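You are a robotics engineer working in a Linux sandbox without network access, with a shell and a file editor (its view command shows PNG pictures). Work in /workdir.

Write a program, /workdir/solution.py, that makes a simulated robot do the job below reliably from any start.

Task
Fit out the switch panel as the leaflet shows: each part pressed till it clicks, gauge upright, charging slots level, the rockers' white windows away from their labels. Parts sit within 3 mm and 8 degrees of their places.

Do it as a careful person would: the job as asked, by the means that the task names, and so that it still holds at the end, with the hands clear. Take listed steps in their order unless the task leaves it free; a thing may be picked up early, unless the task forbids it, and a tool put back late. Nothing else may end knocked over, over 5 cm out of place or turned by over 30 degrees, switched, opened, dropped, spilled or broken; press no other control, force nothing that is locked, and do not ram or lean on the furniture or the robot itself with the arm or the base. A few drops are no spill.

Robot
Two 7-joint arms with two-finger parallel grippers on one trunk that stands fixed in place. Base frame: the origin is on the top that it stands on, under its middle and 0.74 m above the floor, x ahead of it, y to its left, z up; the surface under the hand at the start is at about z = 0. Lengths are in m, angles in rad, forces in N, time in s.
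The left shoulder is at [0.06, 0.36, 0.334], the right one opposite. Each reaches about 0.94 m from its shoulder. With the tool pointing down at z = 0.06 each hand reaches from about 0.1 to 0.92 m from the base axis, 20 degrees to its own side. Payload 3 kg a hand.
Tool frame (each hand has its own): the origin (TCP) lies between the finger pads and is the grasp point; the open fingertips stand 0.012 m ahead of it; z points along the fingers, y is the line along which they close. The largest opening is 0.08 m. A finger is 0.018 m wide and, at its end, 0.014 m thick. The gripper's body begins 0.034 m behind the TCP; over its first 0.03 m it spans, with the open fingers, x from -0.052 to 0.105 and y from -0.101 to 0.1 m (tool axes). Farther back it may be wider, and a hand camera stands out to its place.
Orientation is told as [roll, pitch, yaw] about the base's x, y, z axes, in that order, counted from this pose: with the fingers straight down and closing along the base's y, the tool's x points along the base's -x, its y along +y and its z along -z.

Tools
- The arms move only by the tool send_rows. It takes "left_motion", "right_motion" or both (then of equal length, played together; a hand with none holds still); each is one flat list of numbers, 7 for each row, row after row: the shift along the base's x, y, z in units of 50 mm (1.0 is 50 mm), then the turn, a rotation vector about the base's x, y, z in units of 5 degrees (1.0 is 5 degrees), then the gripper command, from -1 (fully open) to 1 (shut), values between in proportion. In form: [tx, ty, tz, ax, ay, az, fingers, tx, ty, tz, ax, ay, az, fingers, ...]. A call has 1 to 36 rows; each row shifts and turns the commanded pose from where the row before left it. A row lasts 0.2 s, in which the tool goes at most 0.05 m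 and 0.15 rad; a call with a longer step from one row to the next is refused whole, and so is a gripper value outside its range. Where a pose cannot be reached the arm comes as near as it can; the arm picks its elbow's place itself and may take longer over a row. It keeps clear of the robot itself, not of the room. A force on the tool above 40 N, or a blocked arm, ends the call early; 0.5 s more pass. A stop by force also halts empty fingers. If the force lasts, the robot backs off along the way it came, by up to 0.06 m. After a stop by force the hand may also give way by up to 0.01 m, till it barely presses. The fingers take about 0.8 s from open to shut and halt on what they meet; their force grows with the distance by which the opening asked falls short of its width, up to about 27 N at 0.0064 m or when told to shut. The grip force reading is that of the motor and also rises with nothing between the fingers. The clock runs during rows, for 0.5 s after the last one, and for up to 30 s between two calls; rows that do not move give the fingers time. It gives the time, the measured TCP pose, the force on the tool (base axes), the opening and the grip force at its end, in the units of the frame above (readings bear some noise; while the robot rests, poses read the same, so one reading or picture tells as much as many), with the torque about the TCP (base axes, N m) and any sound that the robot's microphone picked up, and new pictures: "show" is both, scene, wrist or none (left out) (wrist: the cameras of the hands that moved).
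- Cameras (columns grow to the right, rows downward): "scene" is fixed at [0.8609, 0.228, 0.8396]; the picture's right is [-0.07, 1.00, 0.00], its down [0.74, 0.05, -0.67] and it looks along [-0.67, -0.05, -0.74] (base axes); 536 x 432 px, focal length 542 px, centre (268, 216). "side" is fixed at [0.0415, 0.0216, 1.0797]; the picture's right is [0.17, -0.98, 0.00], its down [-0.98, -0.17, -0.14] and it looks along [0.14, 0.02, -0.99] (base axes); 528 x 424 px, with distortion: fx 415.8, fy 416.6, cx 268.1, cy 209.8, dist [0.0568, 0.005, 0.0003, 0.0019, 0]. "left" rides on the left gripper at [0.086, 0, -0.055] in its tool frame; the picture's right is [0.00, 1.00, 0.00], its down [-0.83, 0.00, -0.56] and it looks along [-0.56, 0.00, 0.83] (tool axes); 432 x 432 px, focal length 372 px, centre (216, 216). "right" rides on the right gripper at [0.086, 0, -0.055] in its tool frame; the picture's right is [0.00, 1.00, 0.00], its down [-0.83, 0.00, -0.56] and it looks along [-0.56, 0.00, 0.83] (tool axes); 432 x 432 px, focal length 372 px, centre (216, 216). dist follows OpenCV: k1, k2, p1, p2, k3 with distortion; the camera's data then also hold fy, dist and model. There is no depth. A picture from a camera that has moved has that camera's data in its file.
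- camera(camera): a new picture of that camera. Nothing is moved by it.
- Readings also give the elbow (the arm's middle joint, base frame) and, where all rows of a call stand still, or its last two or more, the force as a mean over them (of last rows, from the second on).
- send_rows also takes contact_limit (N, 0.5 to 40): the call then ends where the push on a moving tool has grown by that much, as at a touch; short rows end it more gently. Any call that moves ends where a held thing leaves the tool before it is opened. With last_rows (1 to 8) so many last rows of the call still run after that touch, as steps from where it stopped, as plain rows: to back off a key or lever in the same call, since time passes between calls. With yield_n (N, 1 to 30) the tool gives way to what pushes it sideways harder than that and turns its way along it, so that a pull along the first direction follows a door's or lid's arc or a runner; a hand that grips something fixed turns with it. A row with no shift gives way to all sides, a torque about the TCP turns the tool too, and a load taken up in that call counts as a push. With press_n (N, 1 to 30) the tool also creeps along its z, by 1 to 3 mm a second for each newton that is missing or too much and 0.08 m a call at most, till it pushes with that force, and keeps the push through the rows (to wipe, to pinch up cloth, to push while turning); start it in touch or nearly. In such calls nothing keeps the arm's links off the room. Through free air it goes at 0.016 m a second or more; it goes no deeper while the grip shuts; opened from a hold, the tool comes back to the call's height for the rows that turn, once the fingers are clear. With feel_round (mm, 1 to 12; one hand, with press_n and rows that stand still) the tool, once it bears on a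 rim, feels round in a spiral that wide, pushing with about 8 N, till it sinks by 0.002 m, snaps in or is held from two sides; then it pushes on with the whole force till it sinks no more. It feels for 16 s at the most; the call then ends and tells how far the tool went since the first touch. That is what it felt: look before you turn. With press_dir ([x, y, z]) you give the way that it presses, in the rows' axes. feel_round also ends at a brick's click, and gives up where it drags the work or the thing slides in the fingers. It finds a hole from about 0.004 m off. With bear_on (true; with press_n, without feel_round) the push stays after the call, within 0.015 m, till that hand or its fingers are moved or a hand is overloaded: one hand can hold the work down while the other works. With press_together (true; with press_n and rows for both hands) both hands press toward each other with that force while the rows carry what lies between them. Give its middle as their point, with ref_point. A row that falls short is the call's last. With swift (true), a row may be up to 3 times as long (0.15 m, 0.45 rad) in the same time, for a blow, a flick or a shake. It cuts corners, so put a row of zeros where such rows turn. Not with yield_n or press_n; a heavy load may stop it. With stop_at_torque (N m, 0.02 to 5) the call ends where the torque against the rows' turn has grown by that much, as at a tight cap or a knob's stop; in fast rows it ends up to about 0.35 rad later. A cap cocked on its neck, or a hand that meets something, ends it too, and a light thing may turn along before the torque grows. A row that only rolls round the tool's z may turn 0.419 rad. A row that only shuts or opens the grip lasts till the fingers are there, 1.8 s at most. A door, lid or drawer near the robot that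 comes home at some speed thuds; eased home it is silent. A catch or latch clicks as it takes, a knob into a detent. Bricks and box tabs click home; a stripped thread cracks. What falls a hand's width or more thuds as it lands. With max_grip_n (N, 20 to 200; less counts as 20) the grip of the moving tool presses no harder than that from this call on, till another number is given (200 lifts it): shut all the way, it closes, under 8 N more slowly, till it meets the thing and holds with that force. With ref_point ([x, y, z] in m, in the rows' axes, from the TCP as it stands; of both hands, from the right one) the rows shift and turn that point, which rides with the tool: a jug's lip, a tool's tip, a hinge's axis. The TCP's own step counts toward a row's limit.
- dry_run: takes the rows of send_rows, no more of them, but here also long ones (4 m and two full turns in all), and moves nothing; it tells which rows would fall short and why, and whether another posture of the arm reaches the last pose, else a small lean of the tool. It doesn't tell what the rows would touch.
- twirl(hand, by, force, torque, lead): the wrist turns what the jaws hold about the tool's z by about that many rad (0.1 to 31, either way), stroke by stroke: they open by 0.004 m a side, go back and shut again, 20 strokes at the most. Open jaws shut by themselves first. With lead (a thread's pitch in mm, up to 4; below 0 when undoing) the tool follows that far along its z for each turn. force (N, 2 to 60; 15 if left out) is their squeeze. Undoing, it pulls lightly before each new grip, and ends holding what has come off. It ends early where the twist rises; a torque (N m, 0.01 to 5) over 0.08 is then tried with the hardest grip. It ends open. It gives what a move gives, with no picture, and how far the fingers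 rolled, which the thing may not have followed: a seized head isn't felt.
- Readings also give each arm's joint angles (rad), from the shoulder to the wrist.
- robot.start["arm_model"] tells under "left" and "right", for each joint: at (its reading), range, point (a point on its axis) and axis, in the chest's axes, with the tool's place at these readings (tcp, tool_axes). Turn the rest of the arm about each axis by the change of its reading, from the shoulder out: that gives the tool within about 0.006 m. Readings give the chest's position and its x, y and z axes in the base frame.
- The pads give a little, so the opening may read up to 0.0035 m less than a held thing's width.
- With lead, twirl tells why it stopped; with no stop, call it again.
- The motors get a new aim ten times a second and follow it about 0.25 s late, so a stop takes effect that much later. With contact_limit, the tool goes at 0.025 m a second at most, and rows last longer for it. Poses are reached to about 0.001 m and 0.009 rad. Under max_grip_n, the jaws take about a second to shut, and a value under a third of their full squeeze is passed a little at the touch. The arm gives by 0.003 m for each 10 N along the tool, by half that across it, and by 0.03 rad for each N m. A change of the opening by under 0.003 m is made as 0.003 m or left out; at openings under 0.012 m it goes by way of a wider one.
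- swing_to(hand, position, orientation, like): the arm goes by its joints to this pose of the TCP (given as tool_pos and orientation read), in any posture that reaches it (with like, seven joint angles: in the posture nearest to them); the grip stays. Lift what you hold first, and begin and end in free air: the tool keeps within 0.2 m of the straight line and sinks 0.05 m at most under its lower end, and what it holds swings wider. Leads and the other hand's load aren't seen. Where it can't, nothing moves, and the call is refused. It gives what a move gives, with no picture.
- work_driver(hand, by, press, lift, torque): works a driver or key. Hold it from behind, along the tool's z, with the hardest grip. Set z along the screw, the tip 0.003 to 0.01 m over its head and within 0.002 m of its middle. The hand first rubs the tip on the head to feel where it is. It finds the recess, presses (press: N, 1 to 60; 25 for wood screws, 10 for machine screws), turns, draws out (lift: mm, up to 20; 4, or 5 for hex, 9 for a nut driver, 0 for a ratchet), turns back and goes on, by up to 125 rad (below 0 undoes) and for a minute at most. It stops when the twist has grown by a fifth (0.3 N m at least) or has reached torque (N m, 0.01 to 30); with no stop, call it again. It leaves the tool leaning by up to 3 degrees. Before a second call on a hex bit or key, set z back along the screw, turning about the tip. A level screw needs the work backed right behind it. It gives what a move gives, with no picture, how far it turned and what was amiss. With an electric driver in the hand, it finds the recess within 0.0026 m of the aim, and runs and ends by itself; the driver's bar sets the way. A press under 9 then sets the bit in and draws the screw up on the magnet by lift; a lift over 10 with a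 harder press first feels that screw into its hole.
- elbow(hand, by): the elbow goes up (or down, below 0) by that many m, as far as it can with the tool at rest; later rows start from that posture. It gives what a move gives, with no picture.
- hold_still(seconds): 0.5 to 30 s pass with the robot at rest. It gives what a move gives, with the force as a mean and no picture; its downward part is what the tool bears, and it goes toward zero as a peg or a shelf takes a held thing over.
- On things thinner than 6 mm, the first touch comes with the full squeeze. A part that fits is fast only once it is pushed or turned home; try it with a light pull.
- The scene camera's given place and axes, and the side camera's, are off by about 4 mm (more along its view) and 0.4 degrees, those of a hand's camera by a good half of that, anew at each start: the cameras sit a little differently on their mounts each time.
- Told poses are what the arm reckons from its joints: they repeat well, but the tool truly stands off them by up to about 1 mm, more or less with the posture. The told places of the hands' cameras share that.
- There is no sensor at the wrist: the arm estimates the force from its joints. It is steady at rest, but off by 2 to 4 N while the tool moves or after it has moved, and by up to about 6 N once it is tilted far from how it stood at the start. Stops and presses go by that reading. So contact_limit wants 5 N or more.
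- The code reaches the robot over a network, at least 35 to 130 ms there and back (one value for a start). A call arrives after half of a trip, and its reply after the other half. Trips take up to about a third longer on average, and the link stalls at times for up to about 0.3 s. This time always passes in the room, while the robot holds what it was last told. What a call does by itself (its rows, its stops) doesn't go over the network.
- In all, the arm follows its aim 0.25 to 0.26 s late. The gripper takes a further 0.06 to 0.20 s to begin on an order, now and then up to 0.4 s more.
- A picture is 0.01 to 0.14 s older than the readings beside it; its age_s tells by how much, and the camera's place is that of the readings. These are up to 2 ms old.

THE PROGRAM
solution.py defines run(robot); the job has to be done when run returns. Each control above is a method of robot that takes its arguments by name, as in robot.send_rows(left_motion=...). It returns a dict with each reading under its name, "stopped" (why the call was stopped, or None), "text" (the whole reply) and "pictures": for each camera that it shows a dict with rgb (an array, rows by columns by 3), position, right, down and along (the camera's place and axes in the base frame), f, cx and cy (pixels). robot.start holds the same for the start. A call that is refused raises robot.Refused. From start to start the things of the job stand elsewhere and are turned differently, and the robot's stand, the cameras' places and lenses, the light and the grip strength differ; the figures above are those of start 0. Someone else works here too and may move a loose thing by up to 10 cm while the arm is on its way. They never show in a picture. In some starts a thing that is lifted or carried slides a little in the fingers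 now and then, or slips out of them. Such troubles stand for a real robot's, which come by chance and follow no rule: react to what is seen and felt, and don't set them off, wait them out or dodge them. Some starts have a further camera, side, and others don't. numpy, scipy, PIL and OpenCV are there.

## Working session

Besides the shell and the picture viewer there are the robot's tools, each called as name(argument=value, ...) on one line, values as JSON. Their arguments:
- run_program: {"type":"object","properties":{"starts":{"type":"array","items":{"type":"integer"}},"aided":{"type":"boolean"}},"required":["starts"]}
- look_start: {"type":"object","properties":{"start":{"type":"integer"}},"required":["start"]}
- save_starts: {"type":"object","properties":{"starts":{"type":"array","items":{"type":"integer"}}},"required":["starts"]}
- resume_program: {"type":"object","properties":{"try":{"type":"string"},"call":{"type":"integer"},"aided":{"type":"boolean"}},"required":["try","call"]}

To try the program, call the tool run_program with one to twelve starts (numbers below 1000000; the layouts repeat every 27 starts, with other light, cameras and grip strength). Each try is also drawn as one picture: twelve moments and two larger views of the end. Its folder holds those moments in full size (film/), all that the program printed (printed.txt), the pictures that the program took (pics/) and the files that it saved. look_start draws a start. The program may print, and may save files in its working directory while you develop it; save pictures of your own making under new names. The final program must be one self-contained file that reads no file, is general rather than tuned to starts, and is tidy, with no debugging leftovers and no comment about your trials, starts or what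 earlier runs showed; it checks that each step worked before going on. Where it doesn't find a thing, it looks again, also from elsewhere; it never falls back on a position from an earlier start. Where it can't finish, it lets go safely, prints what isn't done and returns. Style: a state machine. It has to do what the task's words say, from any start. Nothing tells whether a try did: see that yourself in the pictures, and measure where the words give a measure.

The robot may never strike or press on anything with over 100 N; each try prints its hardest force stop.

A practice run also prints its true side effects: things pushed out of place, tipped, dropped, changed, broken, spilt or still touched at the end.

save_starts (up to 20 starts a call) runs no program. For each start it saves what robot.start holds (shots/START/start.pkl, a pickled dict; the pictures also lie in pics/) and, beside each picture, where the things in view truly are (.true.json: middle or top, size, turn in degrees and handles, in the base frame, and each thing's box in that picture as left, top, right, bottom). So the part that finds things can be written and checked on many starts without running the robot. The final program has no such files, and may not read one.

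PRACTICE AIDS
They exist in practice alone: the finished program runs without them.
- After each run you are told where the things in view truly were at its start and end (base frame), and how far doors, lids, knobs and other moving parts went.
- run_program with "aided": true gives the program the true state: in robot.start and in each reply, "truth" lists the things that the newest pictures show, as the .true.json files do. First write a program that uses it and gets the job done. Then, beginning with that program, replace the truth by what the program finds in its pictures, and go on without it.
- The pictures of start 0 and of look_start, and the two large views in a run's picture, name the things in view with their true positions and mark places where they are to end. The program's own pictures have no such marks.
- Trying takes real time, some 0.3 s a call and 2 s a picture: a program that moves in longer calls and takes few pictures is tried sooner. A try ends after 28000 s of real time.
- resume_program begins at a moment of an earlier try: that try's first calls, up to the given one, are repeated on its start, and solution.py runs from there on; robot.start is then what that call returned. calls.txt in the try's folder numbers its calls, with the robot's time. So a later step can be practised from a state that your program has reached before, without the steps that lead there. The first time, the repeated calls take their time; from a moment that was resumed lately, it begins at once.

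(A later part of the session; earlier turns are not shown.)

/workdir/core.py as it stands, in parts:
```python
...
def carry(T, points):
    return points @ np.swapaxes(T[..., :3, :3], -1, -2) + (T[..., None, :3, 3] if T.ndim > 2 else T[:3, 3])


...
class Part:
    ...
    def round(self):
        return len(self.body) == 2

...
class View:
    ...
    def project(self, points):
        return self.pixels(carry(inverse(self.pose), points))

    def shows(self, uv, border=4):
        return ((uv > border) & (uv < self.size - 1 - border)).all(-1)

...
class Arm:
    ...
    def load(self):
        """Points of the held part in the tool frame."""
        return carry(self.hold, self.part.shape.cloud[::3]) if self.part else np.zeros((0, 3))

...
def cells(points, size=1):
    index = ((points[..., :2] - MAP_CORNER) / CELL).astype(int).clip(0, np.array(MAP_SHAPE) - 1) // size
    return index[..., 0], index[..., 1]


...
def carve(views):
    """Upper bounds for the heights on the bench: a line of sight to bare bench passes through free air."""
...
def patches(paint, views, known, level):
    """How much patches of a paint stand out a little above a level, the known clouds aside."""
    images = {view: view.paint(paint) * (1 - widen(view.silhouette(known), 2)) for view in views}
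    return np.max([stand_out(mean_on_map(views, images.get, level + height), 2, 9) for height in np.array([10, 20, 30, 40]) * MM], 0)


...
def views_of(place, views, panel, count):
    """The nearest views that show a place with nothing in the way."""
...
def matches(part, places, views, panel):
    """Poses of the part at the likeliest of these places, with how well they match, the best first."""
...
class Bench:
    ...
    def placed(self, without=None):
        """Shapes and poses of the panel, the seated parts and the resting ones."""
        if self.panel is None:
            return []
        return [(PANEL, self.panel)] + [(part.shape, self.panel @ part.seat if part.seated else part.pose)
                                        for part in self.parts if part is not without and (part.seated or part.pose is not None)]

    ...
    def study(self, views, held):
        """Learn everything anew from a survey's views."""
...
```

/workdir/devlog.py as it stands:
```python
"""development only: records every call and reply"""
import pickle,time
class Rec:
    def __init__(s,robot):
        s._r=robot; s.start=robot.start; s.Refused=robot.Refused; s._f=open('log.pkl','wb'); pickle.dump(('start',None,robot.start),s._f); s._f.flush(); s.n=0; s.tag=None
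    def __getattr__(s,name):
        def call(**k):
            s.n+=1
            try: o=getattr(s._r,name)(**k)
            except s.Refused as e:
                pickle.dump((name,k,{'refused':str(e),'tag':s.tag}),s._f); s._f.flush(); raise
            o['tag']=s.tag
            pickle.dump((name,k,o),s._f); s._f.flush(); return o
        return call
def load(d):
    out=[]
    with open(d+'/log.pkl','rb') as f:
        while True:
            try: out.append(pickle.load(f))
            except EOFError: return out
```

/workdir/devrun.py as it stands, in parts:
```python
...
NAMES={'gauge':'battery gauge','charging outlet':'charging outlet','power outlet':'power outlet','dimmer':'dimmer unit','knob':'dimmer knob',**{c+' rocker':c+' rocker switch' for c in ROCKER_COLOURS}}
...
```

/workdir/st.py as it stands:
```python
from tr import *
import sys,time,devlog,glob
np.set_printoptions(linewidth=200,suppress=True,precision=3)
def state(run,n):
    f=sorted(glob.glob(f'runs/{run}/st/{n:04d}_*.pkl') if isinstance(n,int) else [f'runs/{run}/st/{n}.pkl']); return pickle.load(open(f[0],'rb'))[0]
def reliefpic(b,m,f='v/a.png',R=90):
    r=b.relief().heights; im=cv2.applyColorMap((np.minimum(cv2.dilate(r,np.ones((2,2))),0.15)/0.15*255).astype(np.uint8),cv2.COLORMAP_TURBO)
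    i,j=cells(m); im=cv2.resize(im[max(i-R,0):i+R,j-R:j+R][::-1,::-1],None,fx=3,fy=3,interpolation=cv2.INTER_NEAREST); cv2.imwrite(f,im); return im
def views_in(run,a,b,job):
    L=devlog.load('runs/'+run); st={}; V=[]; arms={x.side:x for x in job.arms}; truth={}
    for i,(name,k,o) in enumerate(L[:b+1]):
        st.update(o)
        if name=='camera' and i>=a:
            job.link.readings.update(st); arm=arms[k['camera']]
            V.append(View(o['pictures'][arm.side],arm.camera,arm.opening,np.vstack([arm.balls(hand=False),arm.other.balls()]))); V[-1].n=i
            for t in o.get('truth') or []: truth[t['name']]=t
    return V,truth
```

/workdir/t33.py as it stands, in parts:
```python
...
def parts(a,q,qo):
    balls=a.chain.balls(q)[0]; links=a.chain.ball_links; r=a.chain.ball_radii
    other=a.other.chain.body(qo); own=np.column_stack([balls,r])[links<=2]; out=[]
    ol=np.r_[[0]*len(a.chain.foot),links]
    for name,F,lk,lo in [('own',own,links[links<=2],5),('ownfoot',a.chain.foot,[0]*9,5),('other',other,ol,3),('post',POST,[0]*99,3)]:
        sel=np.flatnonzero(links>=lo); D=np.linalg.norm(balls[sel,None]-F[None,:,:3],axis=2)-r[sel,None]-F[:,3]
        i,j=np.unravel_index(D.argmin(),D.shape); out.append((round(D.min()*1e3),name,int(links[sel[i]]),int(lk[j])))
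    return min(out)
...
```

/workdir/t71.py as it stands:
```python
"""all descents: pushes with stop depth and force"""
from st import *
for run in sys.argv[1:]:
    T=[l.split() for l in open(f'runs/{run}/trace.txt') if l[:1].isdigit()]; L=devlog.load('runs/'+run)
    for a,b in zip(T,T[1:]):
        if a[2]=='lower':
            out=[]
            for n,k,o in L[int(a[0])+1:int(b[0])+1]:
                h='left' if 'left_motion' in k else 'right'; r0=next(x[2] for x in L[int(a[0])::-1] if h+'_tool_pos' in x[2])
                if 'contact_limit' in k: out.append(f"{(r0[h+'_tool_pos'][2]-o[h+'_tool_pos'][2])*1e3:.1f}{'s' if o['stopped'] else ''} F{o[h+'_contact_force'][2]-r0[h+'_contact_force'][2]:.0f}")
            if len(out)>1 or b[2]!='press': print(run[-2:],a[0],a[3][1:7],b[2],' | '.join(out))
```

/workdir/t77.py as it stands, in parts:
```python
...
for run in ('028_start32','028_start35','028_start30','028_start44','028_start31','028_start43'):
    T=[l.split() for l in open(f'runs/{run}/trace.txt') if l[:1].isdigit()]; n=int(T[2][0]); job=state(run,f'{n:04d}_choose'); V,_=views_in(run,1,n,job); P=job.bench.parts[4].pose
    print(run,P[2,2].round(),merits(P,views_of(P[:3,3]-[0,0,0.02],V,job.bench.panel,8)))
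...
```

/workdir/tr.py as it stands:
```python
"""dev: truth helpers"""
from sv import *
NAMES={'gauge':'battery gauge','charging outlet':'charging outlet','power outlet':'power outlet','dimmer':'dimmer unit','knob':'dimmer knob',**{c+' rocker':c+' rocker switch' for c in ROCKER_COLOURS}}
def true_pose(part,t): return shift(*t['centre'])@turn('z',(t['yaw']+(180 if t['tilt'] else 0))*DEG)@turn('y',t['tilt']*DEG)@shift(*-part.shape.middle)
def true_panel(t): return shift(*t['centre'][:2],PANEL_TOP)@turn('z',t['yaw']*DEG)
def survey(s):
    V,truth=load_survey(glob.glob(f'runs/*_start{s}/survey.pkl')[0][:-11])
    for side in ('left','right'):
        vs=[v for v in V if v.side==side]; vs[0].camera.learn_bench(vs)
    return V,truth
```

View /workdir/runs/029_start35/film.png

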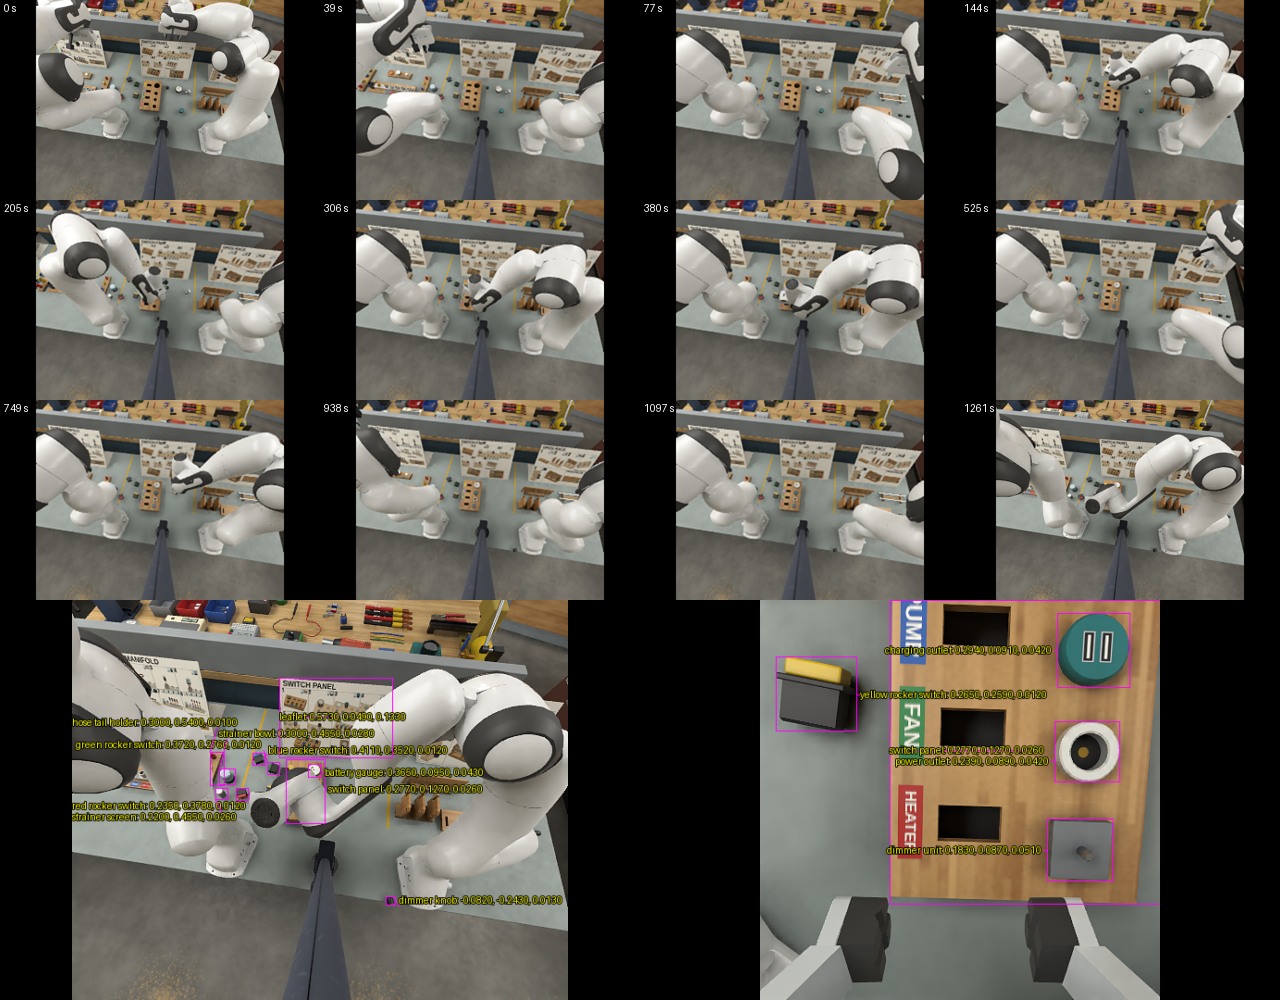

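```bash
cd /workdir; export OPENBLAS_NUM_THREADS=1; cat > t78.py <<'E'
"""slips: when, how high, and where the part ended"""
from st import *
import devrun,os
for run in sys.argv[1:]:
    run=run.replace('runs/','')
    if not os.path.exists(f'runs/{run}/log.pkl') or 'slipped' not in open(f'runs/{run}/trace.txt').read(): continue
    lines=[l.split() for l in open(f'runs/{run}/trace.txt') if l[:1].isdigit() or 'slipped' in l]; L=devlog.load('runs/'+run); off=int(lines[0][0])
    for i,l in enumerate(lines):
        if 'slipped' in l:
            part=' '.join(l[2:l.index('slipped')]); side=l[-2]; n=int(lines[i+1][0])-off; name,k,o=L[n]; p=np.array(o[side+'_tool_pos'])
            end=next((t for _,_,o2 in L[n+1:] for t in o2.get('truth') or [] if t['name']==devrun.NAMES[part]),None)
            print(run[1:3]+'/'+run[-2:],n+off,part[:7].ljust(7),lines[i-1][2][:8].ljust(8),name[:5],(p*100).round(),o.get('heard'),end and ((np.array(end['centre'])*100).round(),'d',round(100*np.hypot(*(end['centre']-p)[:2])),'tilt',end['tilt']))
E
python t78.py runs/01[69]_* runs/02[23]_* runs/028_* 2>&1 | cut -c1-130; sed -n 1,40p src/f_room.py
```

```text
16/28 478 blue ro carry_to swing [ 23. -12.  16.] None (array([ 35., -29.,   1.]), 'd', 20, 'tilt', 84)
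16/31 95 chargin carry_to swing [18. -2. 14.] thud (array([18., -5.,  2.]), 'd', 4, 'tilt', 82)
16/31 369 dimmer  hand_ove send_ [41.  7. 27.] thud (array([46., 17.,  2.]), 'd', 11, 'tilt', 76)
16/38 63 gauge   pick     send_ [ 23. -14.  12.] None (array([ 23., -12.,   2.]), 'd', 2, 'tilt', 0)
16/38 210 power o hand_ove send_ [ 41. -13.  41.] thud (array([ 40., -10.,   2.]), 'd', 3, 'tilt', 0)
19/34 81 gauge   pick     send_ [ 14. -20.  10.] None (array([ 12., -20.,   2.]), 'd', 2, 'tilt', 0)
19/34 418 red roc hold_out swing [42. -2. 29.] thud (array([45., 31.,  1.]), 'd', 32, 'tilt', 84)
19/34 598 green r pick     send_ [33. 17. 11.] None (array([41., 18.,  1.]), 'd', 8, 'tilt', 84)
19/34 782 blue ro carry_to swing [23. -6. 18.] None (array([12., -6.,  7.]), 'd', 11, 'tilt', 180)
19/34 864 blue ro hold_out send_ [41. -2. 26.] thud (array([38.,  8.,  1.]), 'd', 11, 'tilt', 84)
19/36 115 chargin carry_to swing [ 46. -27.  22.] thud (array([ 49., -26.,   2.]), 'd', 3, 'tilt', 82)
19/36 520 green r pick     send_ [40.  8. 12.] thud (array([40.,  6.,  1.]), 'd', 2, 'tilt', 84)
19/36 603 green r hold_out send_ [41. -2. 23.] thud (array([ 39., -11.,   1.]), 'd', 9, 'tilt', 84)
19/38 426 green r hand_ove send_ [41. 14. 40.] thud (array([49., 37.,  1.]), 'd', 24, 'tilt', 84)
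22/29 536 red roc pick     send_ [38.  7. 10.] None (array([38.,  9.,  1.]), 'd', 2, 'tilt', 84)
22/29 952 yellow  hold_out swing [30. 14. 17.] thud (array([26., 18.,  1.]), 'd', 6, 'tilt', 84)
22/37 84 gauge   pick     send_ [ 25. -32.  11.] None (array([ 26., -36.,   2.]), 'd', 3, 'tilt', 0)
22/37 360 dimmer  pick     send_ [ 40. -37.  10.] None (array([ 38., -42.,   2.]), 'd', 5, 'tilt', 76)
22/37 486 dimmer  hold_out swing [40.  7. 22.] thud (array([41., 15.,  2.]), 'd', 8, 'tilt', 76)
28/31 587 blue ro pick     send_ [36. -7.  9.] None (array([35., -6.,  1.]), 'd', 1, 'tilt', 84)
28/31 741 yellow  pick     send_ [42. 27. 12.] None (array([38., 21.,  2.]), 'd', 8, 'tilt', 82)
28/35 262 knob    pick     send_ [38.  1.  9.] None (array([38.,  1.,  1.]), 'd', 0, 'tilt', 90)
28/43 158 power o lay_down send_ [29. 20.  8.] None (array([34., 19.,  2.]), 'd', 4, 'tilt', 180)
28/43 590 green r hold_out swing [43. -4. 32.] thud (array([40., 12.,  1.]), 'd', 16, 'tilt', 84)
28/44 211 dimmer  pick     send_ [ 22. -11.  12.] None (array([ 39., -11.,   2.]), 'd', 16, 'tilt', 0)
28/44 430 red roc hold_out swing [32. 30. 17.] thud (array([31., 33.,  1.]), 'd', 3, 'tilt', 84)
28/44 600 green r pick     send_ [17. 16. 12.] None (array([15., 14.,  1.]), 'd', 2, 'tilt', 84)
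28/44 822 blue ro pick     send_ [ 36. -15.  11.] None (array([ 37., -13.,   1.]), 'd', 2, 'tilt', 84)
# ======================================================================== the room for the arms

CELL = 3 * MM
MAP_CORNER, MAP_SHAPE = np.array([-0.25, -1.05]), (368, 700)
UNSEEN = 0.27  # the height assumed where the bench has not been seen
# Room that the hand keeps: cells sideways and height for its fingers and load, then the same for its body.
TIGHT, EASY, TRANSIT = (1, 0.8 * MM, 2, 2.5 * MM), (2, 0.8 * MM, 5, 8 * MM), (11, 30 * MM, 11, 30 * MM)
BODY_GAP, SWING_GAP = 0.024, 0.048  # room that the robot keeps from itself on straight lines and in swings


def cells(points, size=1):
    index = ((points[..., :2] - MAP_CORNER) / CELL).astype(int).clip(0, np.array(MAP_SHAPE) - 1) // size
    return index[..., 0], index[..., 1]


def cell_points(z=0.0):
    places = (np.moveaxis(np.indices(MAP_SHAPE), 0, -1) + 0.5) * CELL + MAP_CORNER
    return np.dstack([places, np.full(MAP_SHAPE, z)])


def widen(heights, count):
    return cv2.dilate(heights, cv2.getStructuringElement(cv2.MORPH_ELLIPSE if count > 1 else cv2.MORPH_RECT, (2 * count + 1,) * 2))


class Relief:
    """The heights of all that stands on the bench: unknown things (roof) and the points of known ones."""

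    def __init__(self, roof, clouds=()):
        self.heights = np.maximum(roof, 1.7 * MM).astype(np.float32)
        for cloud in clouds:
            np.maximum.at(self.heights, cells(cloud), cloud[:, 2].astype(np.float32))
        self.widened = functools.lru_cache(None)(lambda count: widen(self.heights, count))
        coarse = self.heights.reshape(MAP_SHAPE[0] // 4, 4, -1, 4).max((1, 3))
        across = np.hypot(*np.mgrid[-6:7, -6:7]) * 4 * CELL
        self.under_balls = ndimage.grey_dilation(coarse, footprint=across < 0.072, structure=np.sqrt(np.maximum(0.072 ** 2 - across ** 2, 0)))

    def spare(self, tools, opening, room, load=None):
        """For each tool pose, how much higher than needed the hand and its load are."""
        body, fingers = hand_points(round(opening / MM))
        if load is not None:
```

```bash
cd /workdir; export OPENBLAS_NUM_THREADS=1; grep -n "BENCH_BACK\|ROBOT_FEET =\|^POST" src/*.py | head; cat > t79.py <<'E'
from st import *
import core
run='029_start35'; place=np.array([-0.082,-0.243,0])
for a,b in ((466,550),(550,631),(640,724)):
    job=state(run,f'{b:04d}_choose'); job0=state(run,f'{a:04d}_survey'); V,_=views_in(run,a-434,b-434,job); b=job0.bench; part=b.parts[4]
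    print(len(V),'views; show it',len(views_of(place,V,b.panel,9)),[v.n for v in V if v.shows(v.project(place),8)])
    m0=core.matches
    def m(part_,places,views,panel):
        r=m0(part_,places,views,panel)
        if part_ is part: print('  places',len(places),'nearest',len(places) and np.linalg.norm(places-place,axis=1).min().round(3),[(np.round(T[:3,3]*100).astype(int).tolist(),round(float(s),2)) for T,s in r[:3]])
        return r
    core.matches=m; b.study(V,[]); core.matches=m0
E
python t79.py
```

```text
src/c_arm.py:29:POST = np.array([(0, 0, 0.02, 0.03), *capsule_balls((0, 0, 0.1), (-0.1, 0, 0.65), 0.015)])
src/c_arm.py:30:POST_FOOT = Shape(Solid(None, [(0, 55), (35, 55)]), Solid(None, [(0, 90, 26), (105, 90, 26)], (-23, 0)))
src/c_arm.py:31:ROBOT_FEET = [((0.05, 0.36), 0.125), ((0.05, -0.36), 0.125), ((-0.02, 0), 0.095)]  # where the robot hides the bench
src/c_arm.py:32:BENCH_BACK = 0.03  # the robot stands at the bench's back edge, with only the aisle behind this line
src/h_bench.py:46:        roof[cell_points()[..., 0] < BENCH_BACK] = 0
30 views; show it 4 [41, 53, 91, 93, 97, 105, 112]
  places 12 nearest 0.324 [([25, -75, 1], 0.39), ([23, -80, 1], 0.32), ([38, 54, 2], 0.31)]
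  places 5 nearest 0.487 [([31, 15, 6], 0.44), ([25, 16, 5], 0.38), ([24, 15, 6], 0.36)]
  places 12 nearest 0.366 [([28, -29, 1], 0.33), ([39, -75, 1], 0.29), ([51, -3, 1], 0.28)]
  places 12 nearest 0.383 [([28, -40, 0], 0.45), ([28, -40, 2], 0.45), ([27, -39, 1], 0.34)]
30 views; show it 4 [123, 135, 161, 172, 174, 178, 186, 193]
  places 12 nearest 0.474 [([25, -75, 1], 0.37), ([23, -80, 1], 0.35), ([22, 54, 2], 0.33)]
  places 4 nearest 0.484 [([37, 15, 6], 0.46), ([36, 15, 7], 0.35), ([29, 15, 6], 0.33)]
  places 12 nearest 0.474 [([39, -77, 1], 0.32), ([38, -76, 0], 0.24), ([29, 3, 1], 0.24)]
  places 12 nearest 0.338 [([40, 35, 1], 0.6), ([23, -35, 1], 0.44), ([41, 34, 0], 0.4)]
30 views; show it 2 [217, 229, 265, 267, 286]
  places 12 nearest 0.474 [([25, -75, 1], 0.37), ([23, -80, 1], 0.3), ([24, -81, 0], 0.3)]
  places 4 nearest 0.485 [([20, 16, 6], 0.52), ([24, 15, 6], 0.34), ([30, 15, 5], 0.3)]
  places 12 nearest 0.507 [([37, 27, 1], 0.52), ([26, 26, 1], 0.5), ([40, 35, 1], 0.41)]
  places 12 nearest 0.354 [([19, 101, 1], 0.59), ([20, 100, 0], 0.54), ([20, 100, 2], 0.47)]
```

```bash
cd /workdir; export OPENBLAS_NUM_THREADS=1; python - <<'E'
import glob,collections,numpy as np
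S=collections.defaultdict(list)
for f in glob.glob('runs/028*/trace.txt'):
    for l in open(f):
        w=l.split()
        if l[0].isdigit(): st=w[2]
        elif w[0]=='fit': S[st,'panel' if w[1]=='panel' else 'part'].append(float(w[3]))
for k,v in S.items(): print(k,len(v),np.sort(v)[:8],np.median(v))
E
python t71.py 028_start30 028_start31 028_start32 028_start43 028_start44 | cut -c1-200
```

```text
30 320 dimmer press 5.7s F0 | 23.9 F3
30 595 blue press 8.2s F-0 | 28.8 F-0
32 328 knob] press 8.4s F-1 | 14.5 F-0Traceback (most recent call last):
  File "<stdin>", line 7, in <module>
ValueError: could not convert string to float: 'm'
```

```bash
cd /workdir; cat > t80.py <<'E'
import glob,collections,numpy as np,sys
S=collections.defaultdict(list)
for f in glob.glob(f'runs/{sys.argv[1]}*/trace.txt'):
    for l in open(f):
        w=l.split()
        if l[0].isdigit(): st=w[2]
        elif w[0]=='fit': S[st,'panel' if w[1]=='panel' else 'part'].append(float(w[w.index('m')+1]))
for k,v in S.items(): print(k,len(v),np.sort(v)[:8],np.median(v))
E
python t80.py 028; cat src/c_arm.py | sed -n 20,117p; sed -n 40,180p src/f_room.py
```

```text
('inspect', 'part') 89 [0.67 0.7  0.72 0.75 0.75 0.77 0.78 0.79] 0.94
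('sight', 'part') 54 [0.76 0.77 0.77 0.78 0.78 0.8  0.81 0.82] 0.925
('sight', 'panel') 54 [0.72 0.75 0.77 0.82 0.82 0.83 0.85 0.86] 0.99
('align', 'part') 122 [0.69 0.69 0.72 0.73 0.73 0.73 0.74 0.75] 0.89
('align', 'panel') 121 [0.56 0.58 0.58 0.59 0.61 0.61 0.64 0.7 ] 0.97
('check', 'panel') 53 [0.67 0.78 0.85 0.85 0.85 0.87 0.87 0.87] 0.99
('check', 'part') 53 [0.61 0.61 0.67 0.68 0.7  0.7  0.71 0.71] 0.82
('hand_over', 'part') 88 [0.55 0.56 0.57 0.57 0.58 0.58 0.58 0.59] 0.69


def capsule_balls(a, b, radius):
    a, b = np.array(a, float), np.array(b, float)
    count = 1 + int(np.ceil(np.linalg.norm(b - a) / (0.8 * radius)))
    return [(*(a + share * (b - a)), radius) for share in np.linspace(0, 1, count)]


# The post between the arms as balls, less the gap that the robot keeps from itself, and its low parts as a shape.
POST = np.array([(0, 0, 0.02, 0.03), *capsule_balls((0, 0, 0.1), (-0.1, 0, 0.65), 0.015)])
POST_FOOT = Shape(Solid(None, [(0, 55), (35, 55)]), Solid(None, [(0, 90, 26), (105, 90, 26)], (-23, 0)))
ROBOT_FEET = [((0.05, 0.36), 0.125), ((0.05, -0.36), 0.125), ((-0.02, 0), 0.095)]  # where the robot hides the bench
BENCH_BACK = 0.03  # the robot stands at the bench's back edge, with only the aisle behind this line


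class Chain:
    """One arm's kinematics and shape. Joint angles q are in the robot's own signs."""

    def __init__(self, model, chest):
        self.shoulder = carry(chest, np.array(model["point"][0]))
        self.limits = np.array(model["range"])
        self.signs = np.array([np.sign(model["axis"][0][2]) if axis == "z" else 1.0 for axis in JOINT_AXES])
        balls = [(link, *ball) for link, *capsule in LINK_CAPSULES for ball in capsule_balls(*capsule)]
        balls += [(8, *ball) for capsule in HAND_CAPSULES for ball in capsule_balls(*capsule)]
        balls = np.array(balls)
        self.ball_links, self.ball_centres, self.ball_radii = balls[:, 0].astype(int), balls[:, 1:4] * [1, self.signs[0], 1], balls[:, 4]
        self.foot = np.array([(self.shoulder[0] - 0.01, self.shoulder[1], z, radius) for z, radius in [(0, 0.085), (0.06, 0.08), (0.12, 0.065)]]
                             + [(*self.shoulder[:2], z, 0.058) for z in (0.17, 0.22, 0.28, 0.33)])

    def frames(self, q):
        """For postures (n, 7), the poses (n, 9, 4, 4) of the foot, the seven links and the tool."""
        angles = np.atleast_2d(q) * self.signs
        frames = np.empty((len(angles), 9, 4, 4))
        frames[:, 0], frames[:, 1:8:2], frames[:, 2:8:2], frames[:, 8] = shift(*self.shoulder), turn("z", angles[:, ::2]), turn("y", angles[:, 1::2]), shift(*TCP)
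        frames[:, 1:8, :3, 3] = JOINT_POINTS - (frames[:, 1:8, :3, :3] @ JOINT_POINTS[..., None])[..., 0]
        for link in range(1, 9):
            frames[:, link] = frames[:, link - 1] @ frames[:, link]
        return frames

    def tool(self, q):
        return self.frames(q)[0, 8]

    def balls(self, q):
        frames = self.frames(q)
        return np.concatenate([carry(frames[:, link], self.ball_centres[self.ball_links == link]) for link in range(1, 9)], 1)

    def body(self, q, hand=True):
        """The whole arm in one posture, as rows of centre and radius."""
        return np.vstack([self.foot, np.column_stack([self.balls(q)[0], self.ball_radii])[(self.ball_links < 8) | hand]])

    def slack(self, q):
        """How far the nearest joint is from its limit."""
        return np.minimum(q - self.limits[:, 0], self.limits[:, 1] - q).min(-1)

    def postures(self, T, slack=0.08):
        """Postures that put the tool at T, solved in closed form for a fan of last-joint angles."""
        a7 = np.tile(np.linspace(*self.limits[6], 72) * self.signs[6], 2)
        R6 = (T @ turn("z", -a7))[:, :3, :3]
        reach = T[:3, 3] - R6 @ (TCP - WRIST) - self.shoulder
        upper, fore = ELBOW, WRIST - ELBOW
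        cosine = ((reach ** 2).sum(1) - upper @ upper - fore @ fore) / (2 * np.linalg.norm(upper) * np.linalg.norm(fore))
        a4 = np.arctan2(upper[0], upper[2]) - np.arctan2(fore[0], fore[2]) + np.arccos(np.clip(cosine, -1, 1))
        in4 = turn("y", -a4)[:, :3, :3] @ upper + fore
        in6 = np.einsum("nji,nj->ni", R6, reach)
        ratio = in4[:, 2] / np.hypot(in6[:, 0], in6[:, 2])
        a6 = np.repeat([1, -1], len(a7) // 2) * np.arccos(np.clip(ratio, -1, 1)) - np.arctan2(in6[:, 0], in6[:, 2])
        in5 = np.einsum("nij,nj->ni", turn("y", a6)[:, :3, :3], in6)
        a5 = np.arctan2(0, in4[:, 0]) - np.arctan2(in5[:, 1], in5[:, 0])
        R3 = R6 @ (turn("y", -a6) @ turn("z", -a5) @ turn("y", -a4))[:, :3, :3]
        a1, a2, a3 = np.arctan2(R3[:, 1, 2], R3[:, 0, 2]), np.arccos(np.clip(R3[:, 2, 2], -1, 1)), np.arctan2(R3[:, 2, 1], -R3[:, 2, 0])
        solved = (abs(cosine) < 1) & (abs(ratio) < 1)
        angles = np.vstack([np.column_stack([a1, a2, a3, a4, a5, a6, a7])[solved],
                            np.column_stack([a1 + np.pi, -a2, a3 + np.pi, a4, a5, a6, a7])[solved]])
        middle = self.limits.mean(1)
        q = middle + wrap(angles * self.signs - middle)
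        return q[self.slack(q) > slack]

    def follow(self, q, T):
        """Bring postures (n, 7) to a nearby tool pose by the least joint motion; also tells which arrived."""
        q = np.array(np.atleast_2d(q))
        axes = np.array([np.eye(3)["xyz".index(axis)] for axis in JOINT_AXES]) * self.signs[:, None]
        for _ in range(8):
            frames = self.frames(q)
            links, tool = frames[:, 1:8], frames[:, 8]
            rest = T[:3, :3] @ tool[:, :3, :3].transpose(0, 2, 1)
            spin = (rest[:, [2, 0, 1], [1, 2, 0]] - rest[:, [1, 2, 0], [2, 0, 1]]) / 2
            error = np.hstack([T[:3, 3] - tool[:, :3, 3], 0.3 * spin])
            size = np.linalg.norm(error, axis=1)
            if size.max() < 2e-4:
                break
            along = np.einsum("nkij,kj->nki", links[..., :3, :3], axes)
            lever = tool[:, None, :3, 3] - np.einsum("nkij,kj->nki", links[..., :3, :3], JOINT_POINTS) - links[..., :3, 3]
            J = np.concatenate([np.cross(along, lever), 0.3 * along], 2)
            error *= np.minimum(1, 0.045 / (size + 1e-9))[:, None]
            q += (J @ np.linalg.solve(J.transpose(0, 2, 1) @ J + 1e-5 * np.eye(6), error[..., None]))[..., 0]
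        return q, size < 5e-4


        if load is not None:
            fingers = np.vstack([fingers, load])
        spare = []
        for points, (count, height) in zip((fingers, body), (room[:2], room[2:])):
            points = carry(np.reshape(tools, (-1, 4, 4)), points)
            spare.append((points[..., 2] - self.widened(count)[cells(points)]).min(1) - height)
        return np.minimum(*spare)

    def spare_of_links(self, chain, balls):
        """For each posture's balls, how much higher than needed the elbow, forearm and wrist are."""
        outer = (chain.ball_links >= 4) & (chain.ball_links <= 7)
        return (balls[:, outer, 2] - self.under_balls[cells(balls[:, outer], 4)] - chain.ball_radii[outer] + 0.06).min(1)


def ball_gap(centres, radii, others, other_radii):
    """For each set of centres (n, balls, 3), the least gap between its balls and the other balls, 0.06 at most."""
    if others.ndim == 2 and len(centres):
        near = ((others > centres.min((0, 1)) - 0.2) & (others < centres.max((0, 1)) + 0.2)).all(1)
        others, other_radii = others[near], other_radii[near]
    centres, others = centres.astype(np.float32), others.astype(np.float32)
    squares = (centres ** 2).sum(2)[..., None] + (others ** 2).sum(-1)[..., None, :] - 2 * centres @ np.swapaxes(others, -1, -2)
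    return ((np.sqrt(abs(squares)) - other_radii.astype(np.float32)).min(2, initial=1) - radii).min(1, initial=0.06)


def body_gap(arm, balls, other):
    """For each posture's balls, the least gap to the arm's own shoulder, the post and the balls of the other arm."""
    links, radii = arm.chain.ball_links, arm.chain.ball_radii
    around = np.vstack([other, POST])
    return np.min([ball_gap(balls[:, links >= 5], radii[links >= 5], balls[:, links <= 2], radii[links <= 2]),
                   ball_gap(balls[:, links >= 5], radii[links >= 5], arm.chain.foot[:, :3], arm.chain.foot[:, 3]),
                   ball_gap(balls[:, links >= 3], radii[links >= 3], around[:, :3], around[:, 3])], 0)


def along(path, spacing):
    """Poses closely spaced along straight lines through the path, and where its own poses are among them."""
    poses, marks = [path[0]], [0]
    for start, end in zip(path, path[1:]):
        distance, angle = gap(start, end)
        count = int(np.ceil(max(distance / spacing, angle / 0.2, 0.5)))
        poses += [between(start, end, share) for share in np.arange(1, count + 1) / count]
        marks.append(len(poses) - 1)
    return np.array(poses), marks


@dataclass
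class Way:
    """Straight lines from a gate in free air to a last pose, with the arm's postures at the corners."""
    path: list
    postures: list
    other_q: np.ndarray  # how the other arm has to stand meanwhile
    cost: float


def find_way(arm, path, relief, other_q, hands_meet=False, from_gate=True):
    """The way along the path in the most comfortable posture that keeps clear all along, or None."""
    chain = arm.chain
    q = chain.postures(path[-1], 0.04)
    q, other = q[::1 + len(q) // 40], arm.other.chain.body(other_q, hand=not hands_meet)
    poses, marks = along(path[::-1], 0.04)
    history, strain = np.zeros((len(q), 0, 7)), np.zeros(len(q))
    for index, T in enumerate(poses):
        if not len(q):
            return None
        least_gap, least_slack = (SWING_GAP, 0.12) if from_gate and index == len(poses) - 1 else (BODY_GAP, 0.04)
        q, arrived = chain.follow(q, T)
        balls, slack = chain.balls(q), chain.slack(q)
        gaps = body_gap(arm, balls, other)
        good = arrived & (slack > least_slack) & (q[:, 3] > 0.6) & (gaps > least_gap) & (relief.spare_of_links(chain, balls) > 0)
        strain = np.maximum(strain, 6 * np.maximum(0.3 - slack, 0) + np.interp(gaps, [BODY_GAP, 0.033, 0.05], [6, 1, 0]) + 3 * np.maximum(1.1 - q[:, 3], 0))
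        q, strain, history = q[good], strain[good], np.concatenate([history, q[:, None]], 1)[good]
    if not len(q):
        return None
    cost = strain + 0.25 * np.linalg.norm(q[:, [2, 4]], axis=1) ** 2
    return Way(list(path), list(history[cost.argmin(), marks[::-1]]), other_q, cost.min())


def find_route(arm, goal, relief):
    """Postures through which the arm can swing to the goal posture, clear of the robot and the bench.

    If the direct swing is blocked, routes grow from both ends towards random postures until two of them meet.
    """
    chain, start, other = arm.chain, arm.q, arm.other.balls()

    def margins(q):
        balls = chain.balls(q)
        return np.array([body_gap(arm, balls, other) - SWING_GAP, relief.spare_of_links(chain, balls) - 0.02,
                         relief.spare(chain.frames(q)[:, 8], arm.opening, TRANSIT, arm.load)]).T

    def sweep(a, b):
        return np.linspace(a, b, 2 + int(abs(b - a).max() / 0.08))

    def clear_share(a, b):
        return np.minimum.accumulate((margins(sweep(a, b)[1:]) > needed).all(1)).mean()

    def grow(routes, via):
        route = min(routes, key=lambda route: np.linalg.norm(route[-1] - via) + 0.3 * len(route))
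        share = clear_share(route[-1], via)
        if share > 0.2:
            routes.append(route + [route[-1] + (share if share == 1 else 0.7 * share) * (via - route[-1])])
        return share == 1

    def pieces(a, b):
        places = chain.frames(sweep(a, b))[:, 8, :3, 3]
        bulge = np.linalg.norm(places - np.linspace(places[0], places[-1], len(places)), axis=1).max()
        if abs(b - a).max() < 1.3 and bulge < 0.08 and places[:, 2].min() > min(places[0, 2], places[-1, 2]) - 0.03:
            return [b]
        return pieces(a, (a + b) / 2) + pieces((a + b) / 2, b)

    def shortened(route):
        last = next((index for index in range(len(route) - 1, 1, -1) if clear_share(route[0], route[index]) == 1), 1)
        return pieces(route[0], route[last]) + (shortened(route[last:]) if last + 1 < len(route) else [])

    needed = np.minimum(margins(np.array([start, goal])).min(0) - 3 * MM, 0)
    if clear_share(start, goal) == 1:
        return pieces(start, goal)
    random, outbound, inbound = np.random.default_rng(0), [[start]], [[goal]]
    for out, up in (0, 0.1), (0.04, 0.06), (0.08, 0.06), (0.08, 0.14):
        lifted = chain.follow(start, shift(*out * unit((arm.pose[:3, 3] - chain.shoulder) * [1, 1, 0])) @ shift(z=up) @ arm.pose)[0][0]
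        if chain.slack(lifted) > 0.1:
            grow(outbound, lifted)
    for spread in np.linspace(0.03, 1, 600) ** 0.6:
        via = start + random.uniform(0.5 - 0.6 * spread, 0.5 + 0.6 * spread) * (goal - start)
        via[1:6] += random.uniform(0, min(2 * spread + 0.3, 1.2)) * (arm.parked - via)[1:6]
        via += 0.6 * spread * random.normal(size=7)
        if chain.slack(via) > 0.15 and margins(via[None]).min() > 0.01 and all([grow(outbound, via), grow(inbound, via)]):
            return shortened(outbound[-1] + inbound[-1][-2::-1])
    raise Refusal(f"no clear route for the {arm.side} arm")


def viewpoint(arm, eye, target, relief):
    """The most comfortable way to put the arm's camera at the eye, looking at the target, or None."""
    forward = unit(np.subtract(target, eye))
    right = unit(np.cross(forward, [0.01, 0, 1]))
    camera = pose(eye, np.column_stack([right, np.cross(forward, right), forward]))
    tools = camera @ turn("z", np.arange(0, 360, 30) * DEG) @ inverse(CAMERA_MOUNT)
    ways = [find_way(arm, [T], relief, arm.other.q) for T in tools[relief.spare(tools, arm.opening, TRANSIT, arm.load) > 0]]
    for way in filter(None, ways):
        way.cost += 0.25 * np.linalg.norm(way.postures[0] - arm.q) + 1.5 * way.path[0][2, 2]
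    return min(filter(None, ways), key=lambda way: way.cost, default=None)
```

```bash
cd /workdir; export OPENBLAS_NUM_THREADS=1; cat > t79.py <<'E'
from st import *
import core
run='029_start35'; place=np.array([-0.082,-0.243,0])
job=state(run,'0550_choose'); V,_=views_in(run,466-434,550-434,job); b=job.bench; part=b.parts[4]
roof=carve(V); known=[carry(T,s.corners) for s,T in b.placed()]
sc=patches('black',V,known,0); i,j=cells(place); print(sc[i-3:i+4,j-3:j+4].max(),roof[i-8:i+9:2,j-8:j+9:2])
print(matches(part,[place],V,b.panel)[0][1])
im=cv2.applyColorMap((np.minimum(roof,0.27)/0.27*255).astype(np.uint8),cv2.COLORMAP_TURBO); im2=cv2.applyColorMap((sc.clip(0,0.5)*510).astype(np.uint8),cv2.COLORMAP_TURBO)
for m in im,im2: cv2.circle(m,(int(j),int(i)),9,(255,255,255),1)
cv2.imwrite('v/a.png',cv2.resize(np.vstack([im[::-1,::-1],im2[::-1,::-1]]),None,fx=1.7,fy=1.7))
E
python t79.py
```

```text
0.5047745 [[0.27  0.27  0.27  0.27  0.27  0.27  0.27  0.27  0.27 ]
 [0.27  0.27  0.27  0.27  0.27  0.27  0.27  0.27  0.27 ]
 [0.27  0.27  0.27  0.27  0.27  0.27  0.27  0.27  0.27 ]
 [0.27  0.27  0.27  0.27  0.27  0.27  0.27  0.27  0.27 ]
 [0.27  0.27  0.27  0.27  0.27  0.27  0.27  0.27  0.27 ]
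 [0.    0.27  0.27  0.27  0.27  0.27  0.27  0.    0.   ]
 [0.    0.    0.27  0.27  0.27  0.27  0.27  0.    0.   ]
 [0.    0.    0.27  0.27  0.27  0.27  0.018 0.    0.   ]
 [0.    0.    0.    0.    0.    0.    0.    0.    0.   ]]
0.9654878094728838
```

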